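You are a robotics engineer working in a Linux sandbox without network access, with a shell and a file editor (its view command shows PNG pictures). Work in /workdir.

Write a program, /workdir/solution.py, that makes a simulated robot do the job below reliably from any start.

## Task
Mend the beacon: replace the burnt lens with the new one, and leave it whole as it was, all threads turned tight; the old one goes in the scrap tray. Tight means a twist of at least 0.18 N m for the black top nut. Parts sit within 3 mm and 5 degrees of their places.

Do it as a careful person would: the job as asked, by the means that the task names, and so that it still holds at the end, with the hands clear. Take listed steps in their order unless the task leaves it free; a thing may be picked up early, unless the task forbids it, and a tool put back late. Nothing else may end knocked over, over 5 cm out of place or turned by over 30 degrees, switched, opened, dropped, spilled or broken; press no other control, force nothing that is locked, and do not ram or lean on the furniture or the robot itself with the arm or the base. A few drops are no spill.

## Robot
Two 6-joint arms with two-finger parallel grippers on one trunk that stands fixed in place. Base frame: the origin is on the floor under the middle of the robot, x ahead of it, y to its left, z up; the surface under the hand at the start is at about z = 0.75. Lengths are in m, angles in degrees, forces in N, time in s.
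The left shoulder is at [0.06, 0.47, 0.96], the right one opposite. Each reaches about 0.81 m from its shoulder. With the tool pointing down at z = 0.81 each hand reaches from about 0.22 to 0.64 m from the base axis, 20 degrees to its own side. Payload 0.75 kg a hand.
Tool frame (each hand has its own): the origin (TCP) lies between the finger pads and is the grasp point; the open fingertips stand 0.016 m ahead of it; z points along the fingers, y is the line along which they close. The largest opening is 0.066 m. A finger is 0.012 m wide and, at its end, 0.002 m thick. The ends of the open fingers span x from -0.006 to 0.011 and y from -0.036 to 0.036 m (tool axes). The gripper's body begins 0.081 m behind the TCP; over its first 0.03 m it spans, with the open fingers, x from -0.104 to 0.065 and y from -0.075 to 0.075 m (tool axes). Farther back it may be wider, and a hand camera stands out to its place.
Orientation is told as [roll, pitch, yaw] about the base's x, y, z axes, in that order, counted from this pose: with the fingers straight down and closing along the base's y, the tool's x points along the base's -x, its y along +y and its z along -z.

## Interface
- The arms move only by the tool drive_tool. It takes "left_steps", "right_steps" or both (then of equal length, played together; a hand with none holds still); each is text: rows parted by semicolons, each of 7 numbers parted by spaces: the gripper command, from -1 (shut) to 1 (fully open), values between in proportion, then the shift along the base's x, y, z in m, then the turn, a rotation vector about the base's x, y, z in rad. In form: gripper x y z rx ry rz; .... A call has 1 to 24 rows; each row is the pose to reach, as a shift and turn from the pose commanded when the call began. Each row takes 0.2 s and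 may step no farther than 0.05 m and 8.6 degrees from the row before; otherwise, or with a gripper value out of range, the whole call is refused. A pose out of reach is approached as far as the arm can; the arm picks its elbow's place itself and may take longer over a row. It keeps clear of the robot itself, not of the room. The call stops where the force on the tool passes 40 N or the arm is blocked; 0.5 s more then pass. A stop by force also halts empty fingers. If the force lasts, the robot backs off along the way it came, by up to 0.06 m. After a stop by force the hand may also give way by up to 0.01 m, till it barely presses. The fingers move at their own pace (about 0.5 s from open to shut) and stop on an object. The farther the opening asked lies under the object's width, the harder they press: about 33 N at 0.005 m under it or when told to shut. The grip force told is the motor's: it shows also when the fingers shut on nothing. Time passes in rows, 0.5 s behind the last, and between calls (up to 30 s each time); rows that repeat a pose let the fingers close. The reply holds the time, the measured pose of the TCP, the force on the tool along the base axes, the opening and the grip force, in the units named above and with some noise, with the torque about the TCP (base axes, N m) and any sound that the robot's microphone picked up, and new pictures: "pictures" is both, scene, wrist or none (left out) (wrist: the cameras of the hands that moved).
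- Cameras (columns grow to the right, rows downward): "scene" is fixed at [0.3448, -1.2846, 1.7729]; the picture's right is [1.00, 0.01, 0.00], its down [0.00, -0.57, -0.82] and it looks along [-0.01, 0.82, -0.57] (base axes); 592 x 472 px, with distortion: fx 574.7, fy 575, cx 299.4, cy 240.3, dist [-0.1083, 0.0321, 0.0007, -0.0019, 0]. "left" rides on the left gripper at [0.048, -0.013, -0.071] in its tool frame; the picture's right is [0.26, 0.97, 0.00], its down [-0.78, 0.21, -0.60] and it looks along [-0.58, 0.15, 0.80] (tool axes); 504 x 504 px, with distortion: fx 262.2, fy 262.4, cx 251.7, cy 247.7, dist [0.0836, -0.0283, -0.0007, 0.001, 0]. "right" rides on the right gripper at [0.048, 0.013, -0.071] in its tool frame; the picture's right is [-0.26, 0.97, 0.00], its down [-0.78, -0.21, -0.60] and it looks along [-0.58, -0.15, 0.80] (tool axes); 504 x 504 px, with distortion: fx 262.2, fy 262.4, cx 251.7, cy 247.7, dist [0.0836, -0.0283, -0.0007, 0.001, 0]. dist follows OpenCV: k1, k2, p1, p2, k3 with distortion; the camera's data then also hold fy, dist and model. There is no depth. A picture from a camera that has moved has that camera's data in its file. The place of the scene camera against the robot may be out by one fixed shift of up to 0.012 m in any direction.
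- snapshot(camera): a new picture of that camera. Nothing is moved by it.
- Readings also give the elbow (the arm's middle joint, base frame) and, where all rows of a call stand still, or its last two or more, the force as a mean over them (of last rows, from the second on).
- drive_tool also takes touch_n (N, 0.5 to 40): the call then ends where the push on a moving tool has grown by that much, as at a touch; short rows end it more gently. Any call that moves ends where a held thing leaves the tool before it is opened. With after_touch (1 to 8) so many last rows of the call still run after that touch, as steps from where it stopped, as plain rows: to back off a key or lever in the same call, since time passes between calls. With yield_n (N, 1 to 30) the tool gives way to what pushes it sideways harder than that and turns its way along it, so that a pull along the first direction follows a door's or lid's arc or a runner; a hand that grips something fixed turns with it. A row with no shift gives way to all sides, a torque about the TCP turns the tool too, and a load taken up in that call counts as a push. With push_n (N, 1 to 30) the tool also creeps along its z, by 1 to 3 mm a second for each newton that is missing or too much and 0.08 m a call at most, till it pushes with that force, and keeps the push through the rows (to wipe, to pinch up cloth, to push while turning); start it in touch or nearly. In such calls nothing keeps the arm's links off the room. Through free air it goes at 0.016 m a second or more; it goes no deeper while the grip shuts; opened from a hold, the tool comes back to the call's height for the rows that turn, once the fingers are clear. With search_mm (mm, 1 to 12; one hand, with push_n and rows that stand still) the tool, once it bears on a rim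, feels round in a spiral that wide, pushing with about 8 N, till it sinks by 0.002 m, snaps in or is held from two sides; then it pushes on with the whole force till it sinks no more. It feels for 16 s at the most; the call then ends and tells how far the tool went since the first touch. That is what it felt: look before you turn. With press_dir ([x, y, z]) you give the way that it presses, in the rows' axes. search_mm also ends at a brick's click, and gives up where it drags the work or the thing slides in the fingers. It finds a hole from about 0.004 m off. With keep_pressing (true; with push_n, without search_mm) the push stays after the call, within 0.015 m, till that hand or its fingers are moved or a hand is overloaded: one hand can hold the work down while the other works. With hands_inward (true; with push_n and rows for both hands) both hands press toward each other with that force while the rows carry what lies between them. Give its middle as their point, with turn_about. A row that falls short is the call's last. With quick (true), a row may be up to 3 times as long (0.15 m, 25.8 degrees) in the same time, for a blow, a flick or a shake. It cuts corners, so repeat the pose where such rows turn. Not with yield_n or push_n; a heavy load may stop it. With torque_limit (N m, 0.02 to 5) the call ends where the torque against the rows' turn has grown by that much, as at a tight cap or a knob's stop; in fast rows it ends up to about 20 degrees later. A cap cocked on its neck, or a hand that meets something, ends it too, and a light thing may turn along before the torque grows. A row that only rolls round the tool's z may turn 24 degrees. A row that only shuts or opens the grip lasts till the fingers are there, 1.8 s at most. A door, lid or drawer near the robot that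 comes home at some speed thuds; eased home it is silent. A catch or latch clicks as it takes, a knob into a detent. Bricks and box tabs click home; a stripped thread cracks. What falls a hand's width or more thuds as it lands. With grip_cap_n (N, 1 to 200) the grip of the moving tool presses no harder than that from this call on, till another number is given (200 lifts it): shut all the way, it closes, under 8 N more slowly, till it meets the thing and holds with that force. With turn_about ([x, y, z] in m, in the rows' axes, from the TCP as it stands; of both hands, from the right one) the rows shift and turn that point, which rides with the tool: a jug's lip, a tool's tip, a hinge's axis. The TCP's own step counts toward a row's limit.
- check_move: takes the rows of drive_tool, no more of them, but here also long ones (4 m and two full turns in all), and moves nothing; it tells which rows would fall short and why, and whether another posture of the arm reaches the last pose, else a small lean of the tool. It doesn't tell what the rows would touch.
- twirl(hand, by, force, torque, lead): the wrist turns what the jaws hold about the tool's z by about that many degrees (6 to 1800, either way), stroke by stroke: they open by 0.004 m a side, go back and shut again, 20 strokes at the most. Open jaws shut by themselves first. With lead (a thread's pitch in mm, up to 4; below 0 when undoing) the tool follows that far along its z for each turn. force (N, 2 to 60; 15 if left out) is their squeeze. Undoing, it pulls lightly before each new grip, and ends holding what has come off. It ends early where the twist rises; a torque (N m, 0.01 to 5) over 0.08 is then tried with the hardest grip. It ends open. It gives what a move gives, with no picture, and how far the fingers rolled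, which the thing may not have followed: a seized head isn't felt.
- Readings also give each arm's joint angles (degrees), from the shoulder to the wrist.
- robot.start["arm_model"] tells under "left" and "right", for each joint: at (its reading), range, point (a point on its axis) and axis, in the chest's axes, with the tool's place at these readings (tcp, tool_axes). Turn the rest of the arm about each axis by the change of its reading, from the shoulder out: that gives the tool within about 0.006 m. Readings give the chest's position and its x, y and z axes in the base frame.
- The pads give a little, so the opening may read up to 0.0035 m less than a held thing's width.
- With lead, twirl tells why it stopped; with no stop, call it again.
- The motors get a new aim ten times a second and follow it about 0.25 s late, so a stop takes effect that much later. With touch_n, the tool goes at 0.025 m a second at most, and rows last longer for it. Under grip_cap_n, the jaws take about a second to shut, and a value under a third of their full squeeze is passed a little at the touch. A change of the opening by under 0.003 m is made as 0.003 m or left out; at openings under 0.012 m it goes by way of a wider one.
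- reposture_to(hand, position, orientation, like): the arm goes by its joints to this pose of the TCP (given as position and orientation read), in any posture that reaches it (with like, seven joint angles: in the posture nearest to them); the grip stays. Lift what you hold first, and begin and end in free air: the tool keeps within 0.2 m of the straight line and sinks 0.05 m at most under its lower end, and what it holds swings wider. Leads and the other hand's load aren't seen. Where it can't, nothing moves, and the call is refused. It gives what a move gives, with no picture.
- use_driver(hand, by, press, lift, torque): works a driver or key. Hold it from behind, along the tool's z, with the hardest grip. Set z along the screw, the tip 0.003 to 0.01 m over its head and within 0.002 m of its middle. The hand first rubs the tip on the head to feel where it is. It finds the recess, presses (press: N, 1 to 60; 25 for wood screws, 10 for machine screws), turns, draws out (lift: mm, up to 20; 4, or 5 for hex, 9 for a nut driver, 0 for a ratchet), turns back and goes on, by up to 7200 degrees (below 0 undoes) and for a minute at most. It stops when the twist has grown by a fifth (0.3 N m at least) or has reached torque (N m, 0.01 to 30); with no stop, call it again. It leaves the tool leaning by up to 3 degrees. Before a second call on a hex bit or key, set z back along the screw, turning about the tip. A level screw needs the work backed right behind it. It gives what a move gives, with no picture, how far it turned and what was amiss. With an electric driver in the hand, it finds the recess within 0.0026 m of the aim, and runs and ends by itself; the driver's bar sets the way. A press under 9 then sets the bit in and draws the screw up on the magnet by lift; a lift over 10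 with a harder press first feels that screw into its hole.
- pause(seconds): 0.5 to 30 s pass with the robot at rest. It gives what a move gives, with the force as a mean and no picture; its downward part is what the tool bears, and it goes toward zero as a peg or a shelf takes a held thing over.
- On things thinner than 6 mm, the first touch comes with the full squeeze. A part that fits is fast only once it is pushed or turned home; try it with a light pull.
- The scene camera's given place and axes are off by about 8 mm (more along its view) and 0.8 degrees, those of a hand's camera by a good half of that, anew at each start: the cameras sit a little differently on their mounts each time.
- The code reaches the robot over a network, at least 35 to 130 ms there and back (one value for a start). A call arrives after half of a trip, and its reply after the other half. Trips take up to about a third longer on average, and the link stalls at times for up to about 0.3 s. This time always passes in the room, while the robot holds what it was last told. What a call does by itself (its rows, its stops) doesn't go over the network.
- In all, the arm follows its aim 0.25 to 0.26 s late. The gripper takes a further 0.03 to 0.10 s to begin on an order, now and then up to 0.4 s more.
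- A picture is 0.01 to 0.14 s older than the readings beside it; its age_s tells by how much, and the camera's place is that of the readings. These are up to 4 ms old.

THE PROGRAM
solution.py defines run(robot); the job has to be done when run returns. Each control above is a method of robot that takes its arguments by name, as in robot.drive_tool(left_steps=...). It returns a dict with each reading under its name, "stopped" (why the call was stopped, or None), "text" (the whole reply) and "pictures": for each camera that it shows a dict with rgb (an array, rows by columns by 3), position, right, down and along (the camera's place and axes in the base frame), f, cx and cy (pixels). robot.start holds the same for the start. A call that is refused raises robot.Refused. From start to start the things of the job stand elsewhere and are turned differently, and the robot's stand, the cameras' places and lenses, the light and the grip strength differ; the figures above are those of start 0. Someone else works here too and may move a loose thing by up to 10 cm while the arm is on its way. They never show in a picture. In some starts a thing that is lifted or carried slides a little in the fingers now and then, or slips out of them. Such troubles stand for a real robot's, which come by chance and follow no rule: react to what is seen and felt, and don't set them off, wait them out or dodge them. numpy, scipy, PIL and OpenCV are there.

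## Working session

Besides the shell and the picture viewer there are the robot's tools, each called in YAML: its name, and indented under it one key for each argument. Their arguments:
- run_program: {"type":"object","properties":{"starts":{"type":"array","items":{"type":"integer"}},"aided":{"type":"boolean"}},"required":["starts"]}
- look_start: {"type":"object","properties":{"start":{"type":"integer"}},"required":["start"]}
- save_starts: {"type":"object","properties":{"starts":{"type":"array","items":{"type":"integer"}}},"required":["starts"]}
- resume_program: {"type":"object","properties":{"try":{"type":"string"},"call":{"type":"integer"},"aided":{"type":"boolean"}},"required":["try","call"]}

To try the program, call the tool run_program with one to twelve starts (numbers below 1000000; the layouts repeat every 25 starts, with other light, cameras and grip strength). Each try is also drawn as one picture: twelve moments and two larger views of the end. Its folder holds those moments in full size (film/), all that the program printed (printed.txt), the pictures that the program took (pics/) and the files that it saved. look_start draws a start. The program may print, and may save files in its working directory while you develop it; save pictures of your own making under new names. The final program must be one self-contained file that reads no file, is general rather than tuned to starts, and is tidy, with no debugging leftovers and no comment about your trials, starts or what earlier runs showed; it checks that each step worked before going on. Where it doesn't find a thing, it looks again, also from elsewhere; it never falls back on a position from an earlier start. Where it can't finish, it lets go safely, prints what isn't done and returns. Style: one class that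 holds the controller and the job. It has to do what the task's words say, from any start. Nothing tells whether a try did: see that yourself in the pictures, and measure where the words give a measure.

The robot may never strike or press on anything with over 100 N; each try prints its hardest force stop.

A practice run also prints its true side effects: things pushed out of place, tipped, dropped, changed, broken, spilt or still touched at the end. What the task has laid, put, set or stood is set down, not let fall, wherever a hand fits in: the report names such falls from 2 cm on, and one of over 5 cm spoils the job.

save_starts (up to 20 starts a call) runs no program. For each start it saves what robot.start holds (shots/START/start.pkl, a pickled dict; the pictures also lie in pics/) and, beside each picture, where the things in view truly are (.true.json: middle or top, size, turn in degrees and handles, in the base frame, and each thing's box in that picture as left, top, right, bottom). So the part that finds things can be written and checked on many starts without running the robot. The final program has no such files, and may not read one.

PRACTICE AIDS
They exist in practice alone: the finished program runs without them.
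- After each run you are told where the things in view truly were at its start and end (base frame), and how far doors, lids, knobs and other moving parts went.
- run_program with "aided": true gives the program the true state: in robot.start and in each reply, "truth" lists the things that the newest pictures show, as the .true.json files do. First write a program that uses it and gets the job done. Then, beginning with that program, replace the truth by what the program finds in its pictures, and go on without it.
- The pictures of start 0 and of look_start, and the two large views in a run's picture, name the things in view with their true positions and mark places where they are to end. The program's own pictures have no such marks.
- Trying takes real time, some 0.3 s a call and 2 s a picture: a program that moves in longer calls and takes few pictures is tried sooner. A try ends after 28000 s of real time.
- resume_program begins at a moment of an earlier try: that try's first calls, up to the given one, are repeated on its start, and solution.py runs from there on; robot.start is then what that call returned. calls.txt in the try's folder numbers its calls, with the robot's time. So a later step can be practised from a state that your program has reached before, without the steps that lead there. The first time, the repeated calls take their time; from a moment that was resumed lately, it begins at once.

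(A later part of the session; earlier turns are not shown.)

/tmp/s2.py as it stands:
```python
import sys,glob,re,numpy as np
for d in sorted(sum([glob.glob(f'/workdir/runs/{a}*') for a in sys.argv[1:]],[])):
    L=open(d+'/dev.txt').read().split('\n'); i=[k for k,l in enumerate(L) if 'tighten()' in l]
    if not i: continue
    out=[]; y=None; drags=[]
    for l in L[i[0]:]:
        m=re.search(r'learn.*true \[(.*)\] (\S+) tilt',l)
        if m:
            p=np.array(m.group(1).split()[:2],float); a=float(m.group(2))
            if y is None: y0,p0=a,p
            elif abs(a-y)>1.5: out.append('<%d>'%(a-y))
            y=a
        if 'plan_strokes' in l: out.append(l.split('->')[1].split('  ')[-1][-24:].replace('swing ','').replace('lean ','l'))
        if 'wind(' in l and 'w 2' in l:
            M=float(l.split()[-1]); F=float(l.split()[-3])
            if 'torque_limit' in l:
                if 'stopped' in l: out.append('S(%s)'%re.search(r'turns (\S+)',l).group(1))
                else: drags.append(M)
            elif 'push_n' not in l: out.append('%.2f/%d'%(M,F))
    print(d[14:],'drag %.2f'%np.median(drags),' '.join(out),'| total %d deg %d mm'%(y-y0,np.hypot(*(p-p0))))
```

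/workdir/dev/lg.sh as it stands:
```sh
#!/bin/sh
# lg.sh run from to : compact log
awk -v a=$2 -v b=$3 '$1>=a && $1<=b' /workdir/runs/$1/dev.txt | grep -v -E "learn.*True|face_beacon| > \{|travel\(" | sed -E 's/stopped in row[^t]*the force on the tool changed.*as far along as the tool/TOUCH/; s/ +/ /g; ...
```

```bash
cd /workdir; python3 dev/mock.py 15:1 15:3 15:5 22:1 22:3 14:1 14:3 0:1 0:3 5:1 7:3 23:5 18:1 1:1 10:3 12:5 2>&1 | cut -c1-330
```

```text
15:3 ok picks 9 rows 1689 cpu 12 {} ['strokes l 135 l0', 'DROP0'] {}
15:1 ok picks 11 rows 2090 cpu 16 {} ['strokes l 135 l0', 'DROP90'] {}
15:5 ok picks 8 rows 1589 cpu 11 {} ['strokes l 135 l0', 'DROP0'] {}
22:1 ok picks 12 rows 2332 cpu 20 {'post': -17, 'hook': 8, 'dish': 11} ['strokes l 135 l0', 'DROP180'] {}
22:3 ok picks 9 rows 1771 cpu 14 {'post': -17, 'hook': 8} ['strokes l 135 l0', 'DROP0'] {}
14:3 ok picks 10 rows 1968 cpu 15 {'dish': -6} ['strokes l 135 l0', 'DROP90'] {}
14:1 ok picks 12 rows 2464 cpu 20 {'dish': -6} ['strokes l 135 l0', 'DROP180'] {}
0:1 ok picks 10 rows 1984 cpu 14 {} ['strokes l 72 l20', 'DROP90'] {}
0:3 ok picks 10 rows 1959 cpu 14 {'drives': 13} ['strokes r 63 l20', 'DROP90'] {}
5:1 ok picks 9 rows 1834 cpu 13 {} ['strokes l 135 l0', 'DROP90'] {}
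7:3 FAIL picks 6 rows 1310 cpu 14 {} ['strokes r 72 l20', 'DROP0'] {'!no grip serves to move the new lens@': 6}
23:5 ok picks 10 rows 1874 cpu 13 {} ['strokes l 135 l0', 'DROP90'] {}
18:1 ok picks 13 rows 2247 cpu 21 {'post': 5} ['strokes l 135 l0', 'DROP90'] {}
1:1 ok picks 11 rows 2588 cpu 20 {} ['strokes l 135 l0', 'DROP90'] {}
12:5 ok picks 9 rows 2319 cpu 15 {} ['strokes l 135 l0', 'DROP0'] {}
10:3 ok picks 13 rows 2882 cpu 23 {} ['DROP90', 'strokes l 135 l0'] {}
```

run_program:
  starts: [15,17,19,20,21,24,27,34,26,35,40,25]
  aided: true

```text
start 15: the program ran to its end; ended at 641 s after 405 calls; force stops 0; side effects: none; picture: runs/026_start15/film.png
truly, at the start (base frame, m): beacon base middle [0.395, 0.24, 0.833], turned -117.0 degrees; green lens middle [0.395, 0.239, 0.802], turned -116.0 degrees; new lens middle [0.608, 0.184, 0.77], turned 158.0 degrees; red lens middle [0.395, 0.239, 0.866], turned -116.0 degrees; white sounder middle [0.395, 0.239, 0.894], turned -116.0 degrees; black top nut middle [0.395, 0.24, 0.917], turned -114.0 degrees; burnt lens middle [0.395, 0.239, 0.834], turned -116.0 degrees; col scrap top [0.397, 0.038, 0.754], turned -164.0 degrees; cross screwdriver middle [0.585, -0.505, 0.765], turned -86.0 degrees; usb stick middle [0.65, -0.52, 0.754], turned -80.0 degrees; hard drive middle [0.642, -0.345, 0.76], turned -89.0 degrees; dock test button middle [0.709, -0.48, 0.777], slid to -0.0 (shut 0.0, open 0.002); dock clone button middle [0.709, -0.435, 0.777], slid to -0.0 (shut 0.0, open 0.002); dock erase button middle [0.709, -0.525, 0.777], slid to -0.0 (shut 0.0, open 0.002); memory module middle [0.59, -0.719, 0.752], turned 2.0 degrees; flat screwdriver middle [0.67, 0.63, 1.295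], turned -90.0 degrees
truly, at the end (base frame, m): beacon base middle [0.393, 0.242, 0.833], turned -121.0 degrees; green lens middle [0.393, 0.241, 0.802], turned -120.0 degrees; new lens middle [0.392, 0.242, 0.834], turned 61.0 degrees; red lens middle [0.393, 0.243, 0.866], turned -120.0 degrees; white sounder middle [0.393, 0.242, 0.894], turned -120.0 degrees; black top nut middle [0.393, 0.242, 0.917], turned 74.0 degrees; burnt lens middle [0.395, 0.04, 0.77], turned -136.0 degrees; col scrap top [0.397, 0.038, 0.754], turned -164.0 degrees
truly, parts that move: dock test button slides from 0 (shut) to 2 (open) mm: -0 at the start, -0 to -0 on the way, -0 at the end; dock clone button slides from 0 (shut) to 2 (open) mm: -0 at the start, -0 to -0 on the way, -0 at the end; dock erase button slides from 0 (shut) to 2 (open) mm: -0 at the start, -0 to -0 on the way, -0 at the end
The beacon is mended.

start 17: the program ran to its end; ended at 669 s after 417 calls; force stops 0; side effects: none; picture: runs/026_start17/film.png
truly, at the start (base frame, m): beacon base middle [0.337, -0.041, 0.833], turned -104.0 degrees; green lens middle [0.337, -0.041, 0.802], turned -104.0 degrees; new lens middle [0.375, 0.135, 0.766], turned -105.0 degrees; red lens middle [0.337, -0.041, 0.866], turned -104.0 degrees; white sounder middle [0.337, -0.041, 0.894], turned -104.0 degrees; black top nut middle [0.337, -0.041, 0.917], turned -104.0 degrees; burnt lens middle [0.337, -0.041, 0.834], turned -104.0 degrees; col scrap top [0.372, -0.242, 0.754], turned -106.0 degrees; scrap tray middle [0.372, -0.242, 0.764], turned -106.0 degrees; case screw middle [0.522, 0.173, 0.768], turned 10.0 degrees; steel parts dish middle [0.54, 0.185, 0.771], turned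 -90.0 degrees; case screw middle [0.56, 0.167, 0.768], turned 125.0 degrees; patch lead middle [0.552, 0.009, 0.753]; case screw middle [0.55, 0.205, 0.768], turned -70.0 degrees; hard drive middle [0.542, -0.185, 0.76], turned -88.0 degrees; left patch plug middle [0.618, 0.01, 0.757], turned -90.0 degrees
truly, at the end (base frame, m): beacon base middle [0.339, -0.044, 0.833], turned -107.0 degrees; green lens middle [0.339, -0.044, 0.802], turned -107.0 degrees; new lens middle [0.338, -0.044, 0.834], turned -132.0 degrees; red lens middle [0.339, -0.044, 0.866], turned -103.0 degrees; white sounder middle [0.339, -0.044, 0.894], turned -98.0 degrees; black top nut middle [0.339, -0.044, 0.917], turned 170.0 degrees; burnt lens middle [0.371, -0.244, 0.77], turned -127.0 degrees; col scrap top [0.372, -0.242, 0.754], turned -106.0 degrees; scrap tray middle [0.372, -0.242, 0.764], turned -106.0 degrees
truly, parts that move: cable tester power switch slides from 0 (shut) to 12 (open) mm: 0 at the start, 0 to 0 on the way, 0 at the end; label print button slides from 0 (shut) to 2 (open) mm: -0 at the start, -0 to -0 on the way, -0 at the end; dock clone button slides from 0 (shut) to 2 (open) mm: -0 at the start, -0 to -0 on the way, -0 at the end; cable test button slides from 0 (shut) to 2 (open) mm: -0 at the start, -0 to -0 on the way, -0 at the end
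Trouble: the sounder slipped out of the fingers.
The beacon is mended.

start 19: the program ran to its end; ended at 733 s after 441 calls; force stops 0; side effects: none; picture: runs/026_start19/film.png
truly, at the start (base frame, m): beacon base middle [0.407, 0.132, 0.833], turned -98.0 degrees; green lens middle [0.406, 0.133, 0.802], turned -101.0 degrees; new lens middle [0.307, 0.034, 0.766], turned -152.0 degrees; red lens middle [0.406, 0.133, 0.866], turned -101.0 degrees; white sounder middle [0.406, 0.133, 0.894], turned -101.0 degrees; black top nut middle [0.407, 0.132, 0.917], turned -95.0 degrees; burnt lens middle [0.406, 0.133, 0.834], turned -101.0 degrees; col scrap top [0.419, -0.108, 0.754], turned 174.0 degrees; scrap tray middle [0.419, -0.108, 0.764], turned 174.0 degrees; patch lead middle [0.602, 0.009, 0.753]; hard drive middle [0.592, -0.185, 0.76], turned -88.0 degrees; right patch plug middle [0.668, -0.09, 0.757], turned -90.0 degrees; left patch plug middle [0.668, 0.01, 0.757], turned -90.0 degrees; steel parts dish middle [0.59, 0.185, 0.771], turned -90.0 degrees; hard drive middle [0.593, -0.316, 0.76], turned -91.0 degrees
truly, at the end (base frame, m): beacon base middle [0.39, 0.127, 0.833], turned -117.0 degrees; green lens middle [0.39, 0.128, 0.802], turned -121.0 degrees; new lens middle [0.391, 0.128, 0.834], turned -139.0 degrees; red lens middle [0.391, 0.127, 0.866], turned -143.0 degrees; white sounder middle [0.391, 0.127, 0.894], turned 124.0 degrees; black top nut middle [0.39, 0.127, 0.917], turned 123.0 degrees; burnt lens middle [0.417, -0.107, 0.77], turned -134.0 degrees; col scrap top [0.419, -0.108, 0.754], turned 174.0 degrees; scrap tray middle [0.419, -0.108, 0.764], turned 174.0 degrees
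truly, parts that move: cable tester power switch slides from 0 (shut) to 12 (open) mm: 0 at the start, 0 to 0 on the way, 0 at the end; cable test button slides from 0 (shut) to 2 (open) mm: -0 at the start, -0 to -0 on the way, -0 at the end
Trouble: the sounder slipped out of the fingers.
The beacon is mended.

start 20: the program ran to its end; ended at 693 s after 440 calls; force stops 0; side effects: none; picture: runs/026_start20/film.png
truly, at the start (base frame, m): beacon base middle [0.355, 0.028, 0.833], turned -97.0 degrees; green lens middle [0.355, 0.028, 0.802], turned -97.0 degrees; new lens middle [0.366, 0.124, 0.766], turned -82.0 degrees; red lens middle [0.355, 0.028, 0.866], turned -97.0 degrees; white sounder middle [0.355, 0.028, 0.894], turned -97.0 degrees; black top nut middle [0.355, 0.028, 0.917], turned -97.0 degrees; burnt lens middle [0.355, 0.028, 0.834], turned -97.0 degrees; col scrap top [0.282, -0.232, 0.754], turned -95.0 degrees; case screw middle [0.472, 0.173, 0.768], turned 10.0 degrees; steel parts dish middle [0.49, 0.185, 0.771], turned -90.0 degrees; case screw middle [0.51, 0.167, 0.768], turned 125.0 degrees; case screw middle [0.5, 0.205, 0.768], turned -70.0 degrees; patch lead middle [0.502, 0.009, 0.753]; scrap tray middle [0.282, -0.232, 0.764], turned -95.0 degrees; left patch plug middle [0.568, 0.01, 0.757], turned -90.0 degrees; paper ball middle [0.588, 0.262, 0.768]
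truly, at the end (base frame, m): beacon base middle [0.354, 0.027, 0.833], turned -99.0 degrees; green lens middle [0.354, 0.027, 0.802], turned -99.0 degrees; new lens middle [0.354, 0.027, 0.834], turned 163.0 degrees; red lens middle [0.354, 0.027, 0.866], turned -100.0 degrees; white sounder middle [0.353, 0.027, 0.894], turned -77.0 degrees; black top nut middle [0.354, 0.027, 0.917], turned 130.0 degrees; burnt lens middle [0.283, -0.235, 0.77], turned -144.0 degrees; col scrap top [0.282, -0.232, 0.754], turned -95.0 degrees; scrap tray middle [0.282, -0.232, 0.764], turned -95.0 degrees; hard drive middle [0.493, -0.316, 0.76], turned -91.0 degrees; case screw middle [0.472, 0.173, 0.768], turned 10.0 degrees; case screw middle [0.5, 0.205, 0.768], turned -70.0 degrees; hard drive middle [0.492, -0.445, 0.76], turned -89.0 degrees; steel parts dish middle [0.49, 0.185, 0.771], turned -90.0 degrees; hard drive middle [0.492, -0.185, 0.76], turned -88.0 degrees
truly, parts that move: label print button slides from 0 (shut) to 2 (open) mm: -0 at the start, -0 to -0 on the way, -0 at the end; cable test button slides from 0 (shut) to 2 (open) mm: -0 at the start, -0 to -0 on the way, -0 at the end; dock clone button slides from 0 (shut) to 2 (open) mm: -0 at the start, -0 to -0 on the way, -0 at the end
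The beacon is mended.

start 21: the program ran to its end; ended at 741 s after 471 calls; force stops 0; side effects: none; picture: runs/026_start21/film.png
truly, at the start (base frame, m): beacon base middle [0.404, 0.084, 0.833], turned -122.0 degrees; green lens middle [0.404, 0.084, 0.802], turned -122.0 degrees; new lens middle [0.494, 0.208, 0.766], turned -108.0 degrees; red lens middle [0.404, 0.084, 0.866], turned -122.0 degrees; white sounder middle [0.404, 0.084, 0.894], turned -122.0 degrees; black top nut middle [0.404, 0.084, 0.917], turned -122.0 degrees; burnt lens middle [0.404, 0.084, 0.834], turned -122.0 degrees; col scrap top [0.442, -0.111, 0.754], turned -70.0 degrees; scrap tray middle [0.442, -0.111, 0.764], turned -70.0 degrees; hard drive middle [0.642, -0.035, 0.76], turned -88.0 degrees; hard drive middle [0.643, -0.166, 0.76], turned -91.0 degrees
truly, at the end (base frame, m): beacon base middle [0.402, 0.084, 0.833], turned -123.0 degrees; green lens middle [0.402, 0.084, 0.802], turned -123.0 degrees; new lens middle [0.402, 0.084, 0.834], turned -132.0 degrees; red lens middle [0.402, 0.083, 0.866], turned -123.0 degrees; white sounder middle [0.403, 0.084, 0.894], turned -121.0 degrees; black top nut middle [0.402, 0.084, 0.917], turned 106.0 degrees; burnt lens middle [0.448, -0.111, 0.77], turned 148.0 degrees; col scrap top [0.442, -0.111, 0.754], turned -70.0 degrees; scrap tray middle [0.442, -0.111, 0.764], turned -70.0 degrees
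truly, parts that move: dock clone button slides from 0 (shut) to 2 (open) mm: -0 at the start, -0 to -0 on the way, -0 at the end; dock test button slides from 0 (shut) to 2 (open) mm: -0 at the start, -0 to -0 on the way, -0 at the end; cable tester power switch slides from 0 (shut) to 12 (open) mm: 0 at the start, 0 to 0 on the way, 0 at the end; label print button slides from 0 (shut) to 2 (open) mm: -0 at the start, -0 to -0 on the way, -0 at the end; cable test button slides from 0 (shut) to 2 (open) mm: -0 at the start, -0 to -0 on the way, -0 at the end
The beacon is mended.

start 24: the program ran to its end; ended at 630 s after 399 calls; force stops 0; side effects: none; picture: runs/026_start24/film.png
truly, at the start (base frame, m): beacon base middle [0.439, 0.135, 0.833], turned -51.0 degrees; green lens middle [0.439, 0.135, 0.802], turned -51.0 degrees; new lens middle [0.443, 0.295, 0.766], turned -99.0 degrees; red lens middle [0.439, 0.135, 0.866], turned -51.0 degrees; white sounder middle [0.439, 0.135, 0.894], turned -51.0 degrees; black top nut middle [0.439, 0.135, 0.917], turned -51.0 degrees; burnt lens middle [0.439, 0.135, 0.834], turned -51.0 degrees; col scrap top [0.369, -0.084, 0.754], turned -119.0 degrees; scrap tray middle [0.369, -0.084, 0.764], turned -119.0 degrees; hard drive middle [0.592, -0.035, 0.76], turned -89.0 degrees; hard drive middle [0.593, -0.166, 0.76], turned -91.0 degrees; patch lead middle [0.603, 0.159, 0.753]; right patch plug middle [0.668, 0.06, 0.757], turned -90.0 degrees; hard drive middle [0.592, -0.295, 0.76], turned -89.0 degrees
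truly, at the end (base frame, m): beacon base middle [0.439, 0.137, 0.833], turned -49.0 degrees; green lens middle [0.44, 0.138, 0.802], turned -49.0 degrees; new lens middle [0.439, 0.138, 0.834], turned -167.0 degrees; red lens middle [0.439, 0.137, 0.866], turned -71.0 degrees; white sounder middle [0.439, 0.137, 0.894], turned -50.0 degrees; black top nut middle [0.439, 0.137, 0.917], turned 172.0 degrees; burnt lens middle [0.372, -0.084, 0.77], turned -72.0 degrees; col scrap top [0.369, -0.084, 0.754], turned -119.0 degrees; scrap tray middle [0.369, -0.084, 0.764], turned -119.0 degrees
truly, parts that move: dock clone button slides from 0 (shut) to 2 (open) mm: -0 at the start, -0 to -0 on the way, -0 at the end; cable test button slides from 0 (shut) to 2 (open) mm: -0 at the start, -0 to -0 on the way, -0 at the end; label print button slides from 0 (shut) to 2 (open) mm: -0 at the start, -0 to -0 on the way, -0 at the end
Trouble: the hand met something.
The beacon is mended.

start 27: the program ran to its end; ended at 683 s after 439 calls; force stops 0; side effects: none; picture: runs/026_start27/film.png
truly, at the start (base frame, m): beacon base middle [0.29, 0.099, 0.833], turned -65.0 degrees; green lens middle [0.29, 0.099, 0.802], turned -65.0 degrees; new lens middle [0.272, 0.286, 0.766], turned -74.0 degrees; red lens middle [0.29, 0.099, 0.866], turned -65.0 degrees; white sounder middle [0.29, 0.099, 0.894], turned -65.0 degrees; black top nut middle [0.29, 0.099, 0.917], turned -65.0 degrees; burnt lens middle [0.29, 0.099, 0.834], turned -65.0 degrees; col scrap top [0.257, -0.097, 0.754], turned -90.0 degrees; scrap tray middle [0.257, -0.097, 0.764], turned -90.0 degrees; hard drive middle [0.492, -0.035, 0.76], turned -89.0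 degrees; case screw middle [0.472, 0.323, 0.768], turned 10.0 degrees; steel parts dish middle [0.49, 0.335, 0.771], turned -90.0 degrees; case screw middle [0.51, 0.317, 0.768], turned 125.0 degrees; case screw middle [0.5, 0.355, 0.768], turned -70.0 degrees; hard drive middle [0.493, -0.166, 0.76], turned -91.0 degrees; patch lead middle [0.503, 0.159, 0.753]
truly, at the end (base frame, m): beacon base middle [0.288, 0.101, 0.833], turned -65.0 degrees; green lens middle [0.288, 0.101, 0.802], turned -65.0 degrees; new lens middle [0.288, 0.101, 0.834], turned -101.0 degrees; red lens middle [0.288, 0.101, 0.866], turned -57.0 degrees; white sounder middle [0.288, 0.101, 0.894], turned -67.0 degrees; black top nut middle [0.288, 0.101, 0.917], turned -177.0 degrees; burnt lens middle [0.261, -0.096, 0.77], turned -88.0 degrees; col scrap top [0.257, -0.097, 0.754], turned -90.0 degrees; scrap tray middle [0.257, -0.097, 0.764], turned -90.0 degrees; cross screwdriver middle [0.435, -0.455, 0.765], turned -86.0 degrees; steel parts dish middle [0.49, 0.335, 0.771], turned -90.0 degrees; hard drive middle [0.492, -0.295, 0.76], turned -89.0 degrees
truly, parts that move: dock clone button slides from 0 (shut) to 2 (open) mm: -0 at the start, -0 to -0 on the way, -0 at the end; cable tester power switch slides from 0 (shut) to 12 (open) mm: 0 at the start, 0 to 0 on the way, 0 at the end; cable test button slides from 0 (shut) to 2 (open) mm: -0 at the start, -0 to -0 on the way, -0 at the end
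Trouble: the red lens slipped out of the fingers.
The beacon is mended.

start 34: the program ran to its end; ended at 681 s after 419 calls; force stops 0; side effects: none; picture: runs/026_start34/film.png
truly, at the start (base frame, m): beacon base middle [0.289, 0.106, 0.833], turned -80.0 degrees; green lens middle [0.289, 0.106, 0.802], turned -80.0 degrees; new lens middle [0.33, 0.205, 0.766], turned -85.0 degrees; red lens middle [0.289, 0.106, 0.866], turned -80.0 degrees; white sounder middle [0.289, 0.106, 0.894], turned -80.0 degrees; black top nut middle [0.289, 0.106, 0.917], turned -80.0 degrees; burnt lens middle [0.289, 0.106, 0.834], turned -80.0 degrees; col scrap top [0.355, -0.117, 0.754], turned -83.0 degrees; scrap tray middle [0.355, -0.117, 0.764], turned -83.0 degrees; hard drive middle [0.542, -0.035, 0.76], turned -88.0 degrees; hard drive middle [0.543, -0.166, 0.76], turned -91.0 degrees; right patch plug middle [0.618, 0.06, 0.757], turned -90.0 degrees; patch lead middle [0.552, 0.159, 0.753]; hard drive middle [0.542, -0.295, 0.76], turned -89.0 degrees; left patch plug middle [0.618, 0.16, 0.757], turned -90.0 degrees; steel parts dish middle [0.54, 0.335, 0.771], turned -90.0 degrees
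truly, at the end (base frame, m): beacon base middle [0.286, 0.104, 0.833], turned -88.0 degrees; green lens middle [0.287, 0.104, 0.802], turned -88.0 degrees; new lens middle [0.286, 0.105, 0.834], turned 151.0 degrees; red lens middle [0.286, 0.105, 0.866], turned -89.0 degrees; white sounder middle [0.286, 0.104, 0.894], turned -89.0 degrees; black top nut middle [0.286, 0.104, 0.917], turned 140.0 degrees; burnt lens middle [0.354, -0.114, 0.77], turned -55.0 degrees; col scrap top [0.355, -0.117, 0.754], turned -83.0 degrees; scrap tray middle [0.355, -0.117, 0.764], turned -83.0 degrees; cross screwdriver middle [0.485, -0.455, 0.765], turned -86.0 degrees
truly, parts that move: cable test button slides from 0 (shut) to 2 (open) mm: -0 at the start, -0 to -0 on the way, -0 at the end; dock clone button slides from 0 (shut) to 2 (open) mm: -0 at the start, -0 to -0 on the way, -0 at the end; dock test button slides from 0 (shut) to 2 (open) mm: -0 at the start, -0 to -0 on the way, -0 at the end; cable tester power switch slides from 0 (shut) to 12 (open) mm: 0 at the start, 0 to 0 on the way, 0 at the end; label print button slides from 0 (shut) to 2 (open) mm: -0 at the start, -0 to -0 on the way, -0 at the end
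The beacon is mended.

start 26: the program ran to its end; ended at 916 s after 563 calls; force stops 0; side effects: none; picture: runs/026_start26/film.png
truly, at the start (base frame, m): beacon base middle [0.357, 0.035, 0.863], turned -69.0 degrees; green lens middle [0.357, 0.035, 0.832], turned -69.0 degrees; red lens middle [0.357, 0.035, 0.896], turned -69.0 degrees; white sounder middle [0.357, 0.035, 0.924], turned -69.0 degrees; black top nut middle [0.357, 0.035, 0.947], turned -69.0 degrees; burnt lens middle [0.357, 0.035, 0.864], turned -69.0 degrees; col scrap top [0.355, -0.246, 0.754], turned -80.0 degrees; scrap tray middle [0.355, -0.246, 0.764], turned -80.0 degrees; case screw middle [0.572, 0.123, 0.768], turned 10.0 degrees; steel parts dish middle [0.59, 0.135, 0.771], turned -90.0 degrees; case screw middle [0.6, 0.155, 0.768], turned -70.0 degrees; case screw middle [0.61, 0.117, 0.768], turned 125.0 degrees; patch lead middle [0.602, -0.041, 0.753]; paper ball middle [0.688, 0.212, 0.768]
truly, at the end (base frame, m): beacon base middle [0.354, 0.039, 0.833], turned -68.0 degrees; green lens middle [0.355, 0.039, 0.802], turned -69.0 degrees; new lens middle [0.354, 0.04, 0.834], turned -161.0 degrees; red lens middle [0.355, 0.04, 0.866], turned -92.0 degrees; white sounder middle [0.355, 0.039, 0.894], turned -69.0 degrees; black top nut middle [0.354, 0.039, 0.917], turned 141.0 degrees; burnt lens middle [0.357, -0.247, 0.77], turned -66.0 degrees; col scrap top [0.355, -0.246, 0.754], turned -80.0 degrees; scrap tray middle [0.355, -0.246, 0.764], turned -80.0 degrees
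truly, parts that move: cable tester power switch slides from 0 (shut) to 12 (open) mm: 0 at the start, 0 to 0 on the way, 0 at the end; cable test button slides from 0 (shut) to 2 (open) mm: -0 at the start, -0 to -0 on the way, -0 at the end
Trouble: the place for the nut isn't as it was.
Trouble: the red lens didn't slide home.
The beacon is mended.

start 35: the program ran to its end; ended at 1087 s after 630 calls; force stops 0; side effects: none; picture: runs/026_start35/film.png
truly, at the start (base frame, m): beacon base middle [0.348, 0.157, 0.863], turned -137.0 degrees; green lens middle [0.348, 0.157, 0.832], turned -137.0 degrees; new lens middle [0.351, 0.169, 0.766], turned -104.0 degrees; red lens middle [0.348, 0.156, 0.896], turned -137.0 degrees; white sounder middle [0.348, 0.156, 0.924], turned -137.0 degrees; black top nut middle [0.348, 0.156, 0.947], turned -137.0 degrees; burnt lens middle [0.348, 0.157, 0.864], turned -137.0 degrees; col scrap top [0.357, -0.109, 0.754], turned 78.0 degrees; scrap tray middle [0.357, -0.109, 0.764], turned 78.0 degrees; patch lead middle [0.553, 0.059, 0.753]; hard drive middle [0.542, -0.135, 0.76], turned -89.0 degrees; steel parts dish middle [0.54, 0.235, 0.771], turned -90.0 degrees; right patch plug middle [0.618, -0.04, 0.757], turned -90.0 degrees; paper ball middle [0.638, 0.312, 0.768]; left patch plug middle [0.618, 0.06, 0.757], turned -90.0 degrees
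truly, at the end (base frame, m): beacon base middle [0.347, 0.155, 0.833], turned -142.0 degrees; green lens middle [0.347, 0.155, 0.802], turned -141.0 degrees; new lens middle [0.347, 0.154, 0.834], turned 29.0 degrees; red lens middle [0.348, 0.156, 0.866], turned -94.0 degrees; white sounder middle [0.347, 0.156, 0.894], turned -142.0 degrees; black top nut middle [0.347, 0.155, 0.917], turned 74.0 degrees; burnt lens middle [0.358, -0.112, 0.77], turned -158.0 degrees; col scrap top [0.357, -0.109, 0.754], turned 78.0 degrees; scrap tray middle [0.357, -0.109, 0.764], turned 78.0 degrees; case screw middle [0.522, 0.223, 0.768], turned 10.0 degrees
truly, parts that move: cable tester power switch slides from 0 (shut) to 12 (open) mm: 0 at the start, 0 to 0 on the way, 0 at the end; label print button slides from 0 (shut) to 2 (open) mm: -0 at the start, -0 to -0 on the way, -0 at the end; cable test button slides from 0 (shut) to 2 (open) mm: -0 at the start, -0 to -0 on the way, -0 at the end; dock clone button slides from 0 (shut) to 2 (open) mm: -0 at the start, -0 to -0 on the way, -0 at the end; dock test button slides from 0 (shut) to 2 (open) mm: -0 at the start, -0 to -0 on the way, -0 at the end
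Trouble: the beacon slipped out of the fingers.
Trouble: the new lens isn't to be seen.
Trouble: the new lens isn't to be seen.
Trouble: the beacon slipped out of the fingers.
Trouble: the new lens slipped out of the fingers.
The beacon is mended.

start 40: the program ran to its end; ended at 769 s after 542 calls; force stops 0; side effects: none; picture: runs/026_start40/film.png
truly, at the start (base frame, m): beacon base middle [0.395, 0.24, 0.833], turned -117.0 degrees; green lens middle [0.395, 0.239, 0.802], turned -116.0 degrees; new lens middle [0.608, 0.184, 0.77], turned 158.0 degrees; red lens middle [0.395, 0.239, 0.866], turned -116.0 degrees; white sounder middle [0.395, 0.239, 0.894], turned -116.0 degrees; black top nut middle [0.395, 0.24, 0.917], turned -114.0 degrees; burnt lens middle [0.395, 0.239, 0.834], turned -116.0 degrees; col scrap top [0.397, 0.038, 0.754], turned -164.0 degrees; scrap tray middle [0.397, 0.038, 0.764], turned -164.0 degrees; case screw middle [0.622, 0.273, 0.768], turned 10.0 degrees
truly, at the end (base frame, m): beacon base middle [0.395, 0.24, 0.833], turned -118.0 degrees; green lens middle [0.394, 0.239, 0.802], turned -118.0 degrees; new lens middle [0.394, 0.239, 0.834], turned 67.0 degrees; red lens middle [0.394, 0.239, 0.866], turned -71.0 degrees; white sounder middle [0.395, 0.239, 0.894], turned -119.0 degrees; black top nut middle [0.395, 0.24, 0.917], turned 114.0 degrees; burnt lens middle [0.397, 0.039, 0.77], turned -139.0 degrees; col scrap top [0.397, 0.038, 0.754], turned -164.0 degrees
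The beacon is mended.

start 25: the program ran to its end; ended at 1141 s after 653 calls; force stops 0; side effects: none; picture: runs/026_start25/film.png
truly, at the start (base frame, m): beacon base middle [0.427, -0.008, 0.833], turned -82.0 degrees; green lens middle [0.427, -0.008, 0.802], turned -82.0 degrees; new lens middle [0.496, 0.155, 0.766], turned -100.0 degrees; red lens middle [0.427, -0.008, 0.866], turned -82.0 degrees; white sounder middle [0.427, -0.008, 0.894], turned -82.0 degrees; black top nut middle [0.427, -0.008, 0.917], turned -82.0 degrees; burnt lens middle [0.427, -0.008, 0.834], turned -82.0 degrees; col scrap top [0.437, -0.159, 0.754], turned -86.0 degrees; scrap tray middle [0.437, -0.159, 0.764], turned -86.0 degrees; case screw middle [0.622, 0.223, 0.768], turned 10.0 degrees; hard drive middle [0.642, -0.135, 0.76], turned -88.0 degrees; steel parts dish middle [0.64, 0.235, 0.771], turned -90.0 degrees; hard drive middle [0.643, -0.266, 0.76], turned -91.0 degrees; case screw middle [0.65, 0.255, 0.768], turned -70.0 degrees; case screw middle [0.66, 0.217, 0.768], turned 125.0 degrees; patch lead middle [0.652, 0.059, 0.753]
truly, at the end (base frame, m): beacon base middle [0.428, -0.008, 0.833], turned -75.0 degrees; green lens middle [0.429, -0.008, 0.802], turned -75.0 degrees; new lens middle [0.428, -0.008, 0.834], turned -143.0 degrees; red lens middle [0.427, -0.007, 0.866], turned -75.0 degrees; white sounder middle [0.427, -0.007, 0.894], turned -75.0 degrees; black top nut middle [0.428, -0.008, 0.917], turned 174.0 degrees; burnt lens middle [0.44, -0.157, 0.77], turned -54.0 degrees; col scrap top [0.437, -0.159, 0.754], turned -86.0 degrees; scrap tray middle [0.437, -0.159, 0.764], turned -86.0 degrees
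truly, parts that move: cable test button slides from 0 (shut) to 2 (open) mm: -0 at the start, -0 to -0 on the way, -0 at the end; cable tester power switch slides from 0 (shut) to 12 (open) mm: 0 at the start, 0 to 0 on the way, 0 at the end; dock clone button slides from 0 (shut) to 2 (open) mm: -0 at the start, -0 to -0 on the way, -0 at the end; label print button slides from 0 (shut) to 2 (open) mm: -0 at the start, -0 to -0 on the way, -0 at the end
Trouble: the hand didn't get to its place.
The beacon is mended.
```

```bash
cd /workdir; python3 /tmp/s2.py 026; for d in runs/026*; do echo -n "$d: "; grep "thread(\|feel_for_rod ends" $d/dev.txt | sed -E 's/.*thread.*/|/; s/.*-> True.*/T/; s/.*-> False.*/f/' | tr -d '\n'; echo; done; grep -n "!!!" runs/026*/dev.txt | cut -c1-150
```

```text
026_start15 drag 0.04 left 135 l0 <-3> <-2> S(0.14) 0.32/0 0.36/0 | total -7 deg 1 mm
026_start17 drag 0.07 right 135 l0 S(0.15) 0.30/1 0.33/1 0.40/0 | total -2 deg 2 mm
026_start19 drag 0.07 left 135 l0 <-2> S(0.14) <-3> 0.36/0 0.37/0 <-3> | total -10 deg 6 mm
026_start20 drag 0.07 left 135 l0 S(0.18) 0.32/0 0.40/0 | total -2 deg 1 mm
026_start21 drag 0.06 left 135 l0 S(0.18) 0.31/3 0.38/7 | total 0 deg 0 mm
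026_start24 drag 0.06 left 135 l0 S(0.18) 0.33/0 0.37/1 | total 0 deg 1 mm
026_start25 drag 0.07 right 63 l20 S(0.25) <4> 0.42/0 0.46/0 | total 3 deg 3 mm
026_start26 drag 0.08 left 135 l0 S(0.15) 0.27/0 0.37/0 0.32/-1 0.40/0 <-2> | total -2 deg 1 mm
026_start27 drag 0.07 left 135 l0 <-2> S(0.25) 0.39/0 0.44/2 | total 0 deg 2 mm
026_start34 drag 0.05 left 135 l0 S(0.22) 0.21/-4 0.39/0 0.23/-2 0.14/0 <-8> | total -10 deg 2 mm
026_start35 drag 0.07 left 135 l0 <-2> S(0.26) 0.32/0 0.29/0 0.36/0 <-2> | total -5 deg 5 mm
026_start40 drag 0.07 left 135 l0 S(0.24) 0.35/0 0.37/1 | total -1 deg 1 mm
runs/026_start15: |T|T|T|T
runs/026_start17: |T|T|T|T
runs/026_start19: |T|T|T|T
runs/026_start20: |T|T|T|T
runs/026_start21: |T|T|T|T
runs/026_start24: |T|T|T|T
runs/026_start25: |T|T|T|T
runs/026_start26: |T|T|T|T|T
runs/026_start27: |T|T|T|T
runs/026_start34: |T|T|T|T
runs/026_start35: ||T|T|ffT
runs/026_start40: |ffffT|ffT|ffT|fT
runs/026_start17/dev.txt:160: 139   258    !!! rise RuntimeError('the sounder slipped out of the fingers') 
runs/026_start19/dev.txt:173: 152   282    !!! travel RuntimeError('the sounder slipped out of the fingers') 
runs/026_start24/dev.txt:254: 220   370    !!! reach RuntimeError('the hand met something') 
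runs/026_start25/dev.txt:160: 168   341   !!! reach RuntimeError("the hand didn't get to its place") 
runs/026_start26/dev.txt:248: 216   416    !!! set_down RuntimeError("the place for the nut isn't as it was") 
runs/026_start26/dev.txt:398: 368   633    !!! thread RuntimeError("the red lens didn't slide home") 
runs/026_start27/dev.txt:249: 244   409    !!! rise RuntimeError('the red lens slipped out of the fingers') 
runs/026_start35/dev.txt:60:  45   115   !!! carry_beacon RuntimeError('the beacon slipped out of the fingers') 
runs/026_start35/dev.txt:112:  92   231   !!! find RuntimeError("the new lens isn't to be seen") 
runs/026_start35/dev.txt:133: 121   303   !!! find RuntimeError("the new lens isn't to be seen") 
runs/026_start35/dev.txt:165: 153   370   !!! carry_beacon RuntimeError('the beacon slipped out of the fingers') 
runs/026_start35/dev.txt:416: 404   782     !!! aim RuntimeError('the new lens slipped out of the fingers') 
```

```bash
cd /workdir; sh dev/lg.sh 026_start35 28 200 210 | grep -v "pic [0-9]* \(beacon\|detect dish\)" | cut -c1-250
```

```text
 28 71 . pic 28 detect beacon merit 0.91 score 0.94 [351.2 154.4 829.6] tilt 2
 30 75 . pic 30 detect beacon merit 0.91 score 0.95 [347.5 158.6 823.6] tilt 0
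 33 84 . pic 33 detect beacon merit 0.82 score 0.96 [351.7 158.3 825.5] tilt 0
 33 84 . pic 4 detect tray merit 0.86 score 1.00 [359.1 -112.8 759.2] tilt 2
 33 84 . pic 11 detect tray merit 0.97 score 1.00 [362.0 -120.9 752.8] tilt 0
 33 84 . pic 14 detect tray merit 0.85 score 1.00 [358.3 -112.1 752.3] tilt 0
 33 84 . pic 15 detect tray merit 0.91 score 1.00 [360.8 -104.4 758.6] tilt 1
 33 84 . pic 19 detect tray merit 0.87 score 1.00 [357.7 -111.1 759.4] tilt 1
 33 84 . pic 33 detect tray merit 0.96 score 1.00 [366.3 -123.4 753.9] tilt 2
 33 84 survey ends -> None new? [400.0 0.0 766.0] true [351.0 169.0 766.0] tray? [356.6 -111.1 764.0] true [357.0 -109.0 764.0]
 33 84 carry_beacon([], [])
 37 102 reach(left, [350 156 930] h-45 l0, 0.0080, touch_n=15) -> None miss [0.6 -0.6 0.9 0.0 -0.2 0.1]
 41 106 aim(left, [2.0 0.0 9.0], [348.2 157.4 920.8]) -> None tcp-B [1.5 -1.8 147.7] w 65.9 Fz 1.6 M 0.03
 42 107 shut(left, beacon, 200) -> True tcp-B [1.7 -1.2 147.5] w 49.0 Fz 4.4 M -0.05
 45 115 !!! carry_beacon RuntimeError('the beacon slipped out of the fingers') 
 45 115 recover()
 48 118 find_beacon()
 50 121 . pic 50 detect beacon merit 0.88 score 0.91 [359.8 198.6 800.6] tilt 0
 52 124 . pic 52 detect beacon merit 0.82 score 0.97 [359.6 200.0 800.1] tilt 0
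 54 129 . pic 54 detect beacon merit 0.90 score 0.95 [358.0 201.1 798.5] tilt 0
 57 136 . pic 57 detect beacon merit 0.80 score 0.96 [359.6 197.0 799.5] tilt 0
 60 146 . pic 60 detect beacon merit 0.81 score 0.89 [359.8 198.9 801.6] tilt 0
 62 150 . pic 62 detect beacon merit 0.95 score 0.99 [359.6 196.9 800.0] tilt 0
 64 156 . pic 64 detect beacon merit 0.79 score 0.92 [358.2 198.4 800.4] tilt 0
 64 156 find(new)
 92 231 !!! find RuntimeError("the new lens isn't to be seen") 
 92 231 recover()
 94 233 find(new)
 121 303 !!! find RuntimeError("the new lens isn't to be seen") 
 121 303 recover()
 123 305 find(new)
 135 338 . pic 135 detect new merit 0.92 score 1.00 [205.1 -7.0 761.9] tilt 2
 137 344 . pic 137 detect new merit 0.81 score 0.89 [203.8 -6.1 765.5] tilt 1
 137 344 find ends -> None new [203.8 -6.1 765.5] true [206.0 -8.0 766.0] tray? [356.6 -111.1 764.0] true [357.0 -109.0 764.0]
 137 344 find(tray)
 139 348 . pic 139 detect tray merit 0.94 score 1.00 [357.5 -108.1 761.4] tilt 2
 141 350 . pic 141 detect tray merit 0.91 score 1.00 [358.2 -107.9 761.4] tilt 1
 141 350 find ends -> None new [203.8 -6.1 765.5] true [206.0 -8.0 766.0] tray [356.8 -109.6 764.0] true [357.0 -109.0 764.0]
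 141 350 carry_beacon([], [])
 146 360 reach(left, [358 197 900] h-90 l0, 0.0080, touch_n=15) -> None miss [-0.6 -0.2 0.7 -0.1 0.0 -0.0]
 149 363 aim(left, [2.0 0.0 9.0], [357.9 199.0 891.0]) -> None tcp-B [0.3 -1.9 147.6] w 65.6 Fz 0.5 M -0.01
 150 364 shut(left, beacon, 200) -> True tcp-B [0.0 -2.0 146.8] w 48.3 Fz 6.0 M -0.11
 153 370 !!! carry_beacon RuntimeError('the beacon slipped out of the fingers') 
 153 370 recover()
 156 373 find_beacon()
 159 380 . pic 159 detect beacon merit 0.90 score 0.93 [350.2 171.2 800.2] tilt 0
 161 384 . pic 161 detect beacon merit 0.89 score 0.98 [350.2 172.4 800.3] tilt 0
 163 389 . pic 163 detect beacon merit 0.93 score 0.97 [348.7 173.5 798.8] tilt 0
 166 396 . pic 166 detect beacon merit 0.78 score 0.88 [349.6 169.5 798.4] tilt 0
 169 405 . pic 169 detect beacon merit 0.94 score 0.97 [349.9 171.3 799.1] tilt 0
 171 409 . pic 171 detect beacon merit 0.93 score 0.96 [349.2 170.9 800.1] tilt 0
 173 414 . pic 173 detect beacon merit 0.88 score 0.96 [348.5 172.9 797.7] tilt 0
 173 414 carry_beacon([], [])
 180 429 reach(left, [349 170 900] h-90 l0, 0.0080, touch_n=15) -> None miss [-0.8 -0.6 -0.6 0.3 0.3 0.1]
 186 434 aim(left, [2.0 0.0 9.0], [349.0 172.3 890.9]) -> None tcp-B [-0.0 -2.3 151.7] w 65.9 Fz -1.3 M -0.05
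 187 435 shut(left, beacon, 200) -> True tcp-B [-0.1 -1.9 151.8] w 47.7 Fz -0.5 M -0.08
 191 444 rise(left, -0.0353, 0.0030, touch_n=4) -> stopped in row 16 (left hand): the force on the tool changed by as much as was asked; the commanded pose now lies on the row's line, as far along as the tool g
 191 444 lower(left, 0.7500) -> -0.0003 tcp-B [1.6 -19.2 151.6] w 47.7 Fz -13.8 M 0.00 foot-B [1.5 -17.0 -0.2] tilt [0.1 -0.1]
 194 448 find_beacon()
 197 458 . pic 197 detect beacon merit 0.85 score 0.93 [352.0 155.1 800.4] tilt 0
 199 462 . pic 199 detect beacon merit 0.94 score 0.97 [352.3 156.2 800.1] tilt 0
```

```bash
cd /workdir; sh dev/lg.sh 026_start24 212 232 210;  echo; sh dev/lg.sh 026_start26 205 222 210; echo;  sh dev/lg.sh 026_start26 350 372 250; echo; sh dev/lg.sh 026_start25 160 170
```

```text
 212 359 rise(left, -0.0101, 0.0030, touch_n=4) -> stopped in row 5 (left hand): the force on the tool changed by as much as was asked; the commanded pose now lies on the row's line, as far along as the tool go
 212 359 lower(left, 0.8179) -> 0.0003 tcp-B [1.4 -1.8 92.9] w 49.0 Fz -1.0 M 0.02 foot-B [-0.9 0.3 68.3] tilt [0.5 -0.4]
 215 362 shift(red)
 215 362 pick(left, red, [310 170 750] h-23 l0, [310 168 779] h-68 l0)
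 217 366 . pic 217 red score 1.00 share 1.00 like 0.60 moved [-0.9 -9.7 -0.2 -0.3 -1.1 -1.2]
 220 370 !!! reach RuntimeError('the hand met something') 
 223 374 recover()
 225 376 find(red)
 227 378 . pic 227 detect red merit 0.91 score 0.94 [289.9 134.1 766.6] tilt 1
 229 381 . pic 229 detect red merit 0.96 score 0.98 [290.5 132.2 764.5] tilt 2
 229 381 find ends -> None tray [372.0 -82.5 764.0] true [369.0 -84.0 764.0] nut [327.6 71.2 762.2] true [327.0 69.0 761.0] sounder [330.1 251.0 762.5] true [330.0 249.0 762.0] red [290.5 132.2 764.5] true [288
 229 381 shift(red)
 229 381 pick(left, red, [290 132 748] h0 l0, [292 131 777] h-45 l0)
 231 385 . pic 231 red score 0.97 share 1.00 like 0.60 moved [-1.4 1.9 1.5 -0.5 -0.9 0.1]

 205 401 . pic 205 beacon score 0.97 share 1.00 like 0.60 moved [1.0 0.8 -0.0 0.2 -0.2 0.1]
 207 406 reach(left, [352 40 937] h-68 l0, 0.0080, touch_n=15) -> None miss [0.2 0.9 -0.4 -0.0 -0.1 -0.2]
 210 408 aim(left, [2.0 0.0 9.0], [350.9 41.6 928.2]) -> None tcp-B [-0.3 -0.2 184.0] w 66.0 Fz 0.9 M 0.00
 211 411 shut(left, nut, 25) -> True tcp-B [-0.3 -0.5 183.9] w 26.3 Fz 0.0 M -0.04
 212 412 rise(left, 0.0150, 0.0060) -> None tcp-B [0.5 -0.7 198.5] w 26.3 Fz -2.0 M -0.05 foot-B [0.9 -0.2 176.9] tilt [-0.1 0.0]
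 213 413 rise(left, 0.0111, 0.0100) -> None tcp-B [0.4 -0.4 208.0] w 26.3 Fz -2.0 M 0.01 foot-B [0.7 0.2 186.4] tilt [0.0 -0.1]
 214 413 . pic 214 nut score 1.00 share 0.73 like 0.96 moved [0.1 -0.1 -0.5 1.6 -1.1 -0.2]
 214 413 set_down(left, [], [], 0)
 216 416 . pic 216 nut score 1.00 share 0.74 like 0.96 moved [0.2 -0.0 -0.2 0.2 -0.7 -0.0]
 216 416 shows(pic216, [430 150 750] h-0 l0, 0.0340, 0) -> False 
 216 416 !!! set_down RuntimeError("the place for the nut isn't as it was") 
 216 416 recover()
 218 418 put_aside(left)
 219 419 rise(left, 0.0200, 0.0100) -> None tcp-B [78.4 109.6 95.1] w 26.3 Fz -2.1 M -0.01 foot-B [78.5 109.5 73.0] tilt [-0.0 -0.6]
 220 419 . pic 220 nut score 1.00 share 0.74 like 0.96 moved [0.4 -0.1 -0.1 -0.3 -1.2 -0.0]
 220 419 set_down(left, [], [], 0)
 222 422 . pic 222 nut score 0.96 share 0.73 like 0.96 moved [0.4 0.2 0.1 0.4 -1.4 -0.0]
 222 422 shows(pic222, [470 90 750] h-0 l0, 0.0340, 0) -> True 

 350 610 . pic 350 red score 0.98 share 0.79 like 0.96 moved [0.0 -0.0 -0.0 -0.1 -0.2 0.0]
 350 610 . pic 350 beacon score 0.93 share 0.78 like 0.60 moved [-0.3 -0.4 0.5 -0.5 0.2 0.3]
 355 614 aim(right, [2.9 -0.2 26.1], [351.7 40.6 750.0]) -> None tcp-B [-0.3 -0.7 197.4] w 47.5 Fz 0.1 M -0.01 foot-B [0.1 0.2 171.2] tilt [-0.1 -0.2]
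 356 616 rise(right, -0.0145, 0.0030, touch_n=4) -> None tcp-B [0.1 0.1 184.1] w 47.5 Fz 0.4 M -0.04 foot-B [0.4 1.0 157.9] tilt [-0.2 -0.2]
 356 616 feel_for_rod ends -> True tcp-B [0.1 0.1 184.1] w 47.5 Fz 0.4 M -0.04 foot-B [0.4 1.0 157.9] tilt [-0.2 -0.2]
 358 619 rise(right, -0.0519, 0.0080, touch_n=12) -> stopped in row 4 (right hand): the force on the tool changed by as much as was asked; the commanded pose now lies on the row's line, as far along as the tool got tcp-B [-0.4 -0.8 184.0] w 47.5 Fz -
 360 622 rise(right, -0.0638, 0.0030, touch_n=4) -> stopped in row 7 (right hand): the force on the tool changed by as much as was asked; the commanded pose now lies on the row's line, as far along as the tool got tcp-B [-0.1 -0.3 182.6] w 47.5 Fz 0.
 362 624 rise(right, -0.0624, 0.0030, touch_n=4) -> stopped in row 3 (right hand): the force on the tool changed by as much as was asked; the commanded pose now lies on the row's line, as far along as the tool got tcp-B [-0.2 -1.2 184.4] w 47.5 Fz -1
 364 626 rise(right, -0.0642, 0.0030, touch_n=8) -> stopped in row 7 (right hand): the force on the tool changed by as much as was asked; the commanded pose now lies on the row's line, as far along as the tool got tcp-B [-0.1 -0.5 186.3] w 47.5 Fz 0.
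 366 630 rise(right, -0.0661, 0.0030, touch_n=8) -> stopped in row 8 (right hand): the force on the tool changed by as much as was asked; the commanded pose now lies on the row's line, as far along as the tool got tcp-B [-0.3 -0.6 185.0] w 47.5 Fz -1
 368 633 rise(right, -0.0649, 0.0030, touch_n=14) -> stopped in row 10 (right hand): the force on the tool changed by as much as was asked; the commanded pose now lies on the row's line, as far along as the tool got tcp-B [-1.3 -2.3 185.4] w 47.5 Fz 
 368 633 lower(right, 0.8500) -> 0.0592 tcp-B [-1.3 -2.3 185.4] w 47.5 Fz -1.6 M 0.02 foot-B [-0.5 -0.9 159.2] tilt [-1.1 -1.2]
 368 633 !!! thread RuntimeError("the red lens didn't slide home") 
 368 633 recover()
 370 635 put_aside(right)
 371 636 rise(right, 0.0286, 0.0100) -> None tcp-B [-0.8 -1.9 214.0] w 47.5 Fz -2.0 M 0.03 foot-B [0.0 -0.5 187.9] tilt [-1.3 -1.3]
 372 636 . pic 372 red score 0.97 share 0.81 like 0.88 moved [-0.0 0.0 -0.0 0.0 0.1 0.0]
 372 636 set_down(right, [], [], 0)

 160 324 reach(right, [425 -7 935] h-20 l20, 0.0050) -> None miss [0.2 0.2 -0.9 0.0 0.3 0.1]
 160 324 aim(right, [0.0 0.0 9.0], [428.3 -7.7 910.7]) -> None tcp-B [-3.1 0.9 186.2] w 65.9 Fz -1.9 M -0.06
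 161 326 shut(right, nut, 200) -> True tcp-B [-2.7 0.4 185.8] w 26.1 Fz 2.3 M -0.04
 162 331 wind(, 1.2566) -> None turns 5.21 tcp-B [2.9 -4.1 186.6] w 26.1 Fz 0.7 M -0.04
 164 338 wind(, -1.2566) -> None turns 5.21 tcp-B [-4.6 0.3 185.4] w 66.1 Fz -0.9 M 0.02
 165 338 . pic 165 beacon score 0.87 share 0.61 like 0.60 moved [0.8 -0.2 0.1 0.3 -0.5 1.0]
 168 341 !!! reach RuntimeError("the hand didn't get to its place") 
 168 341 recover()
 170 342 unscrew()
```

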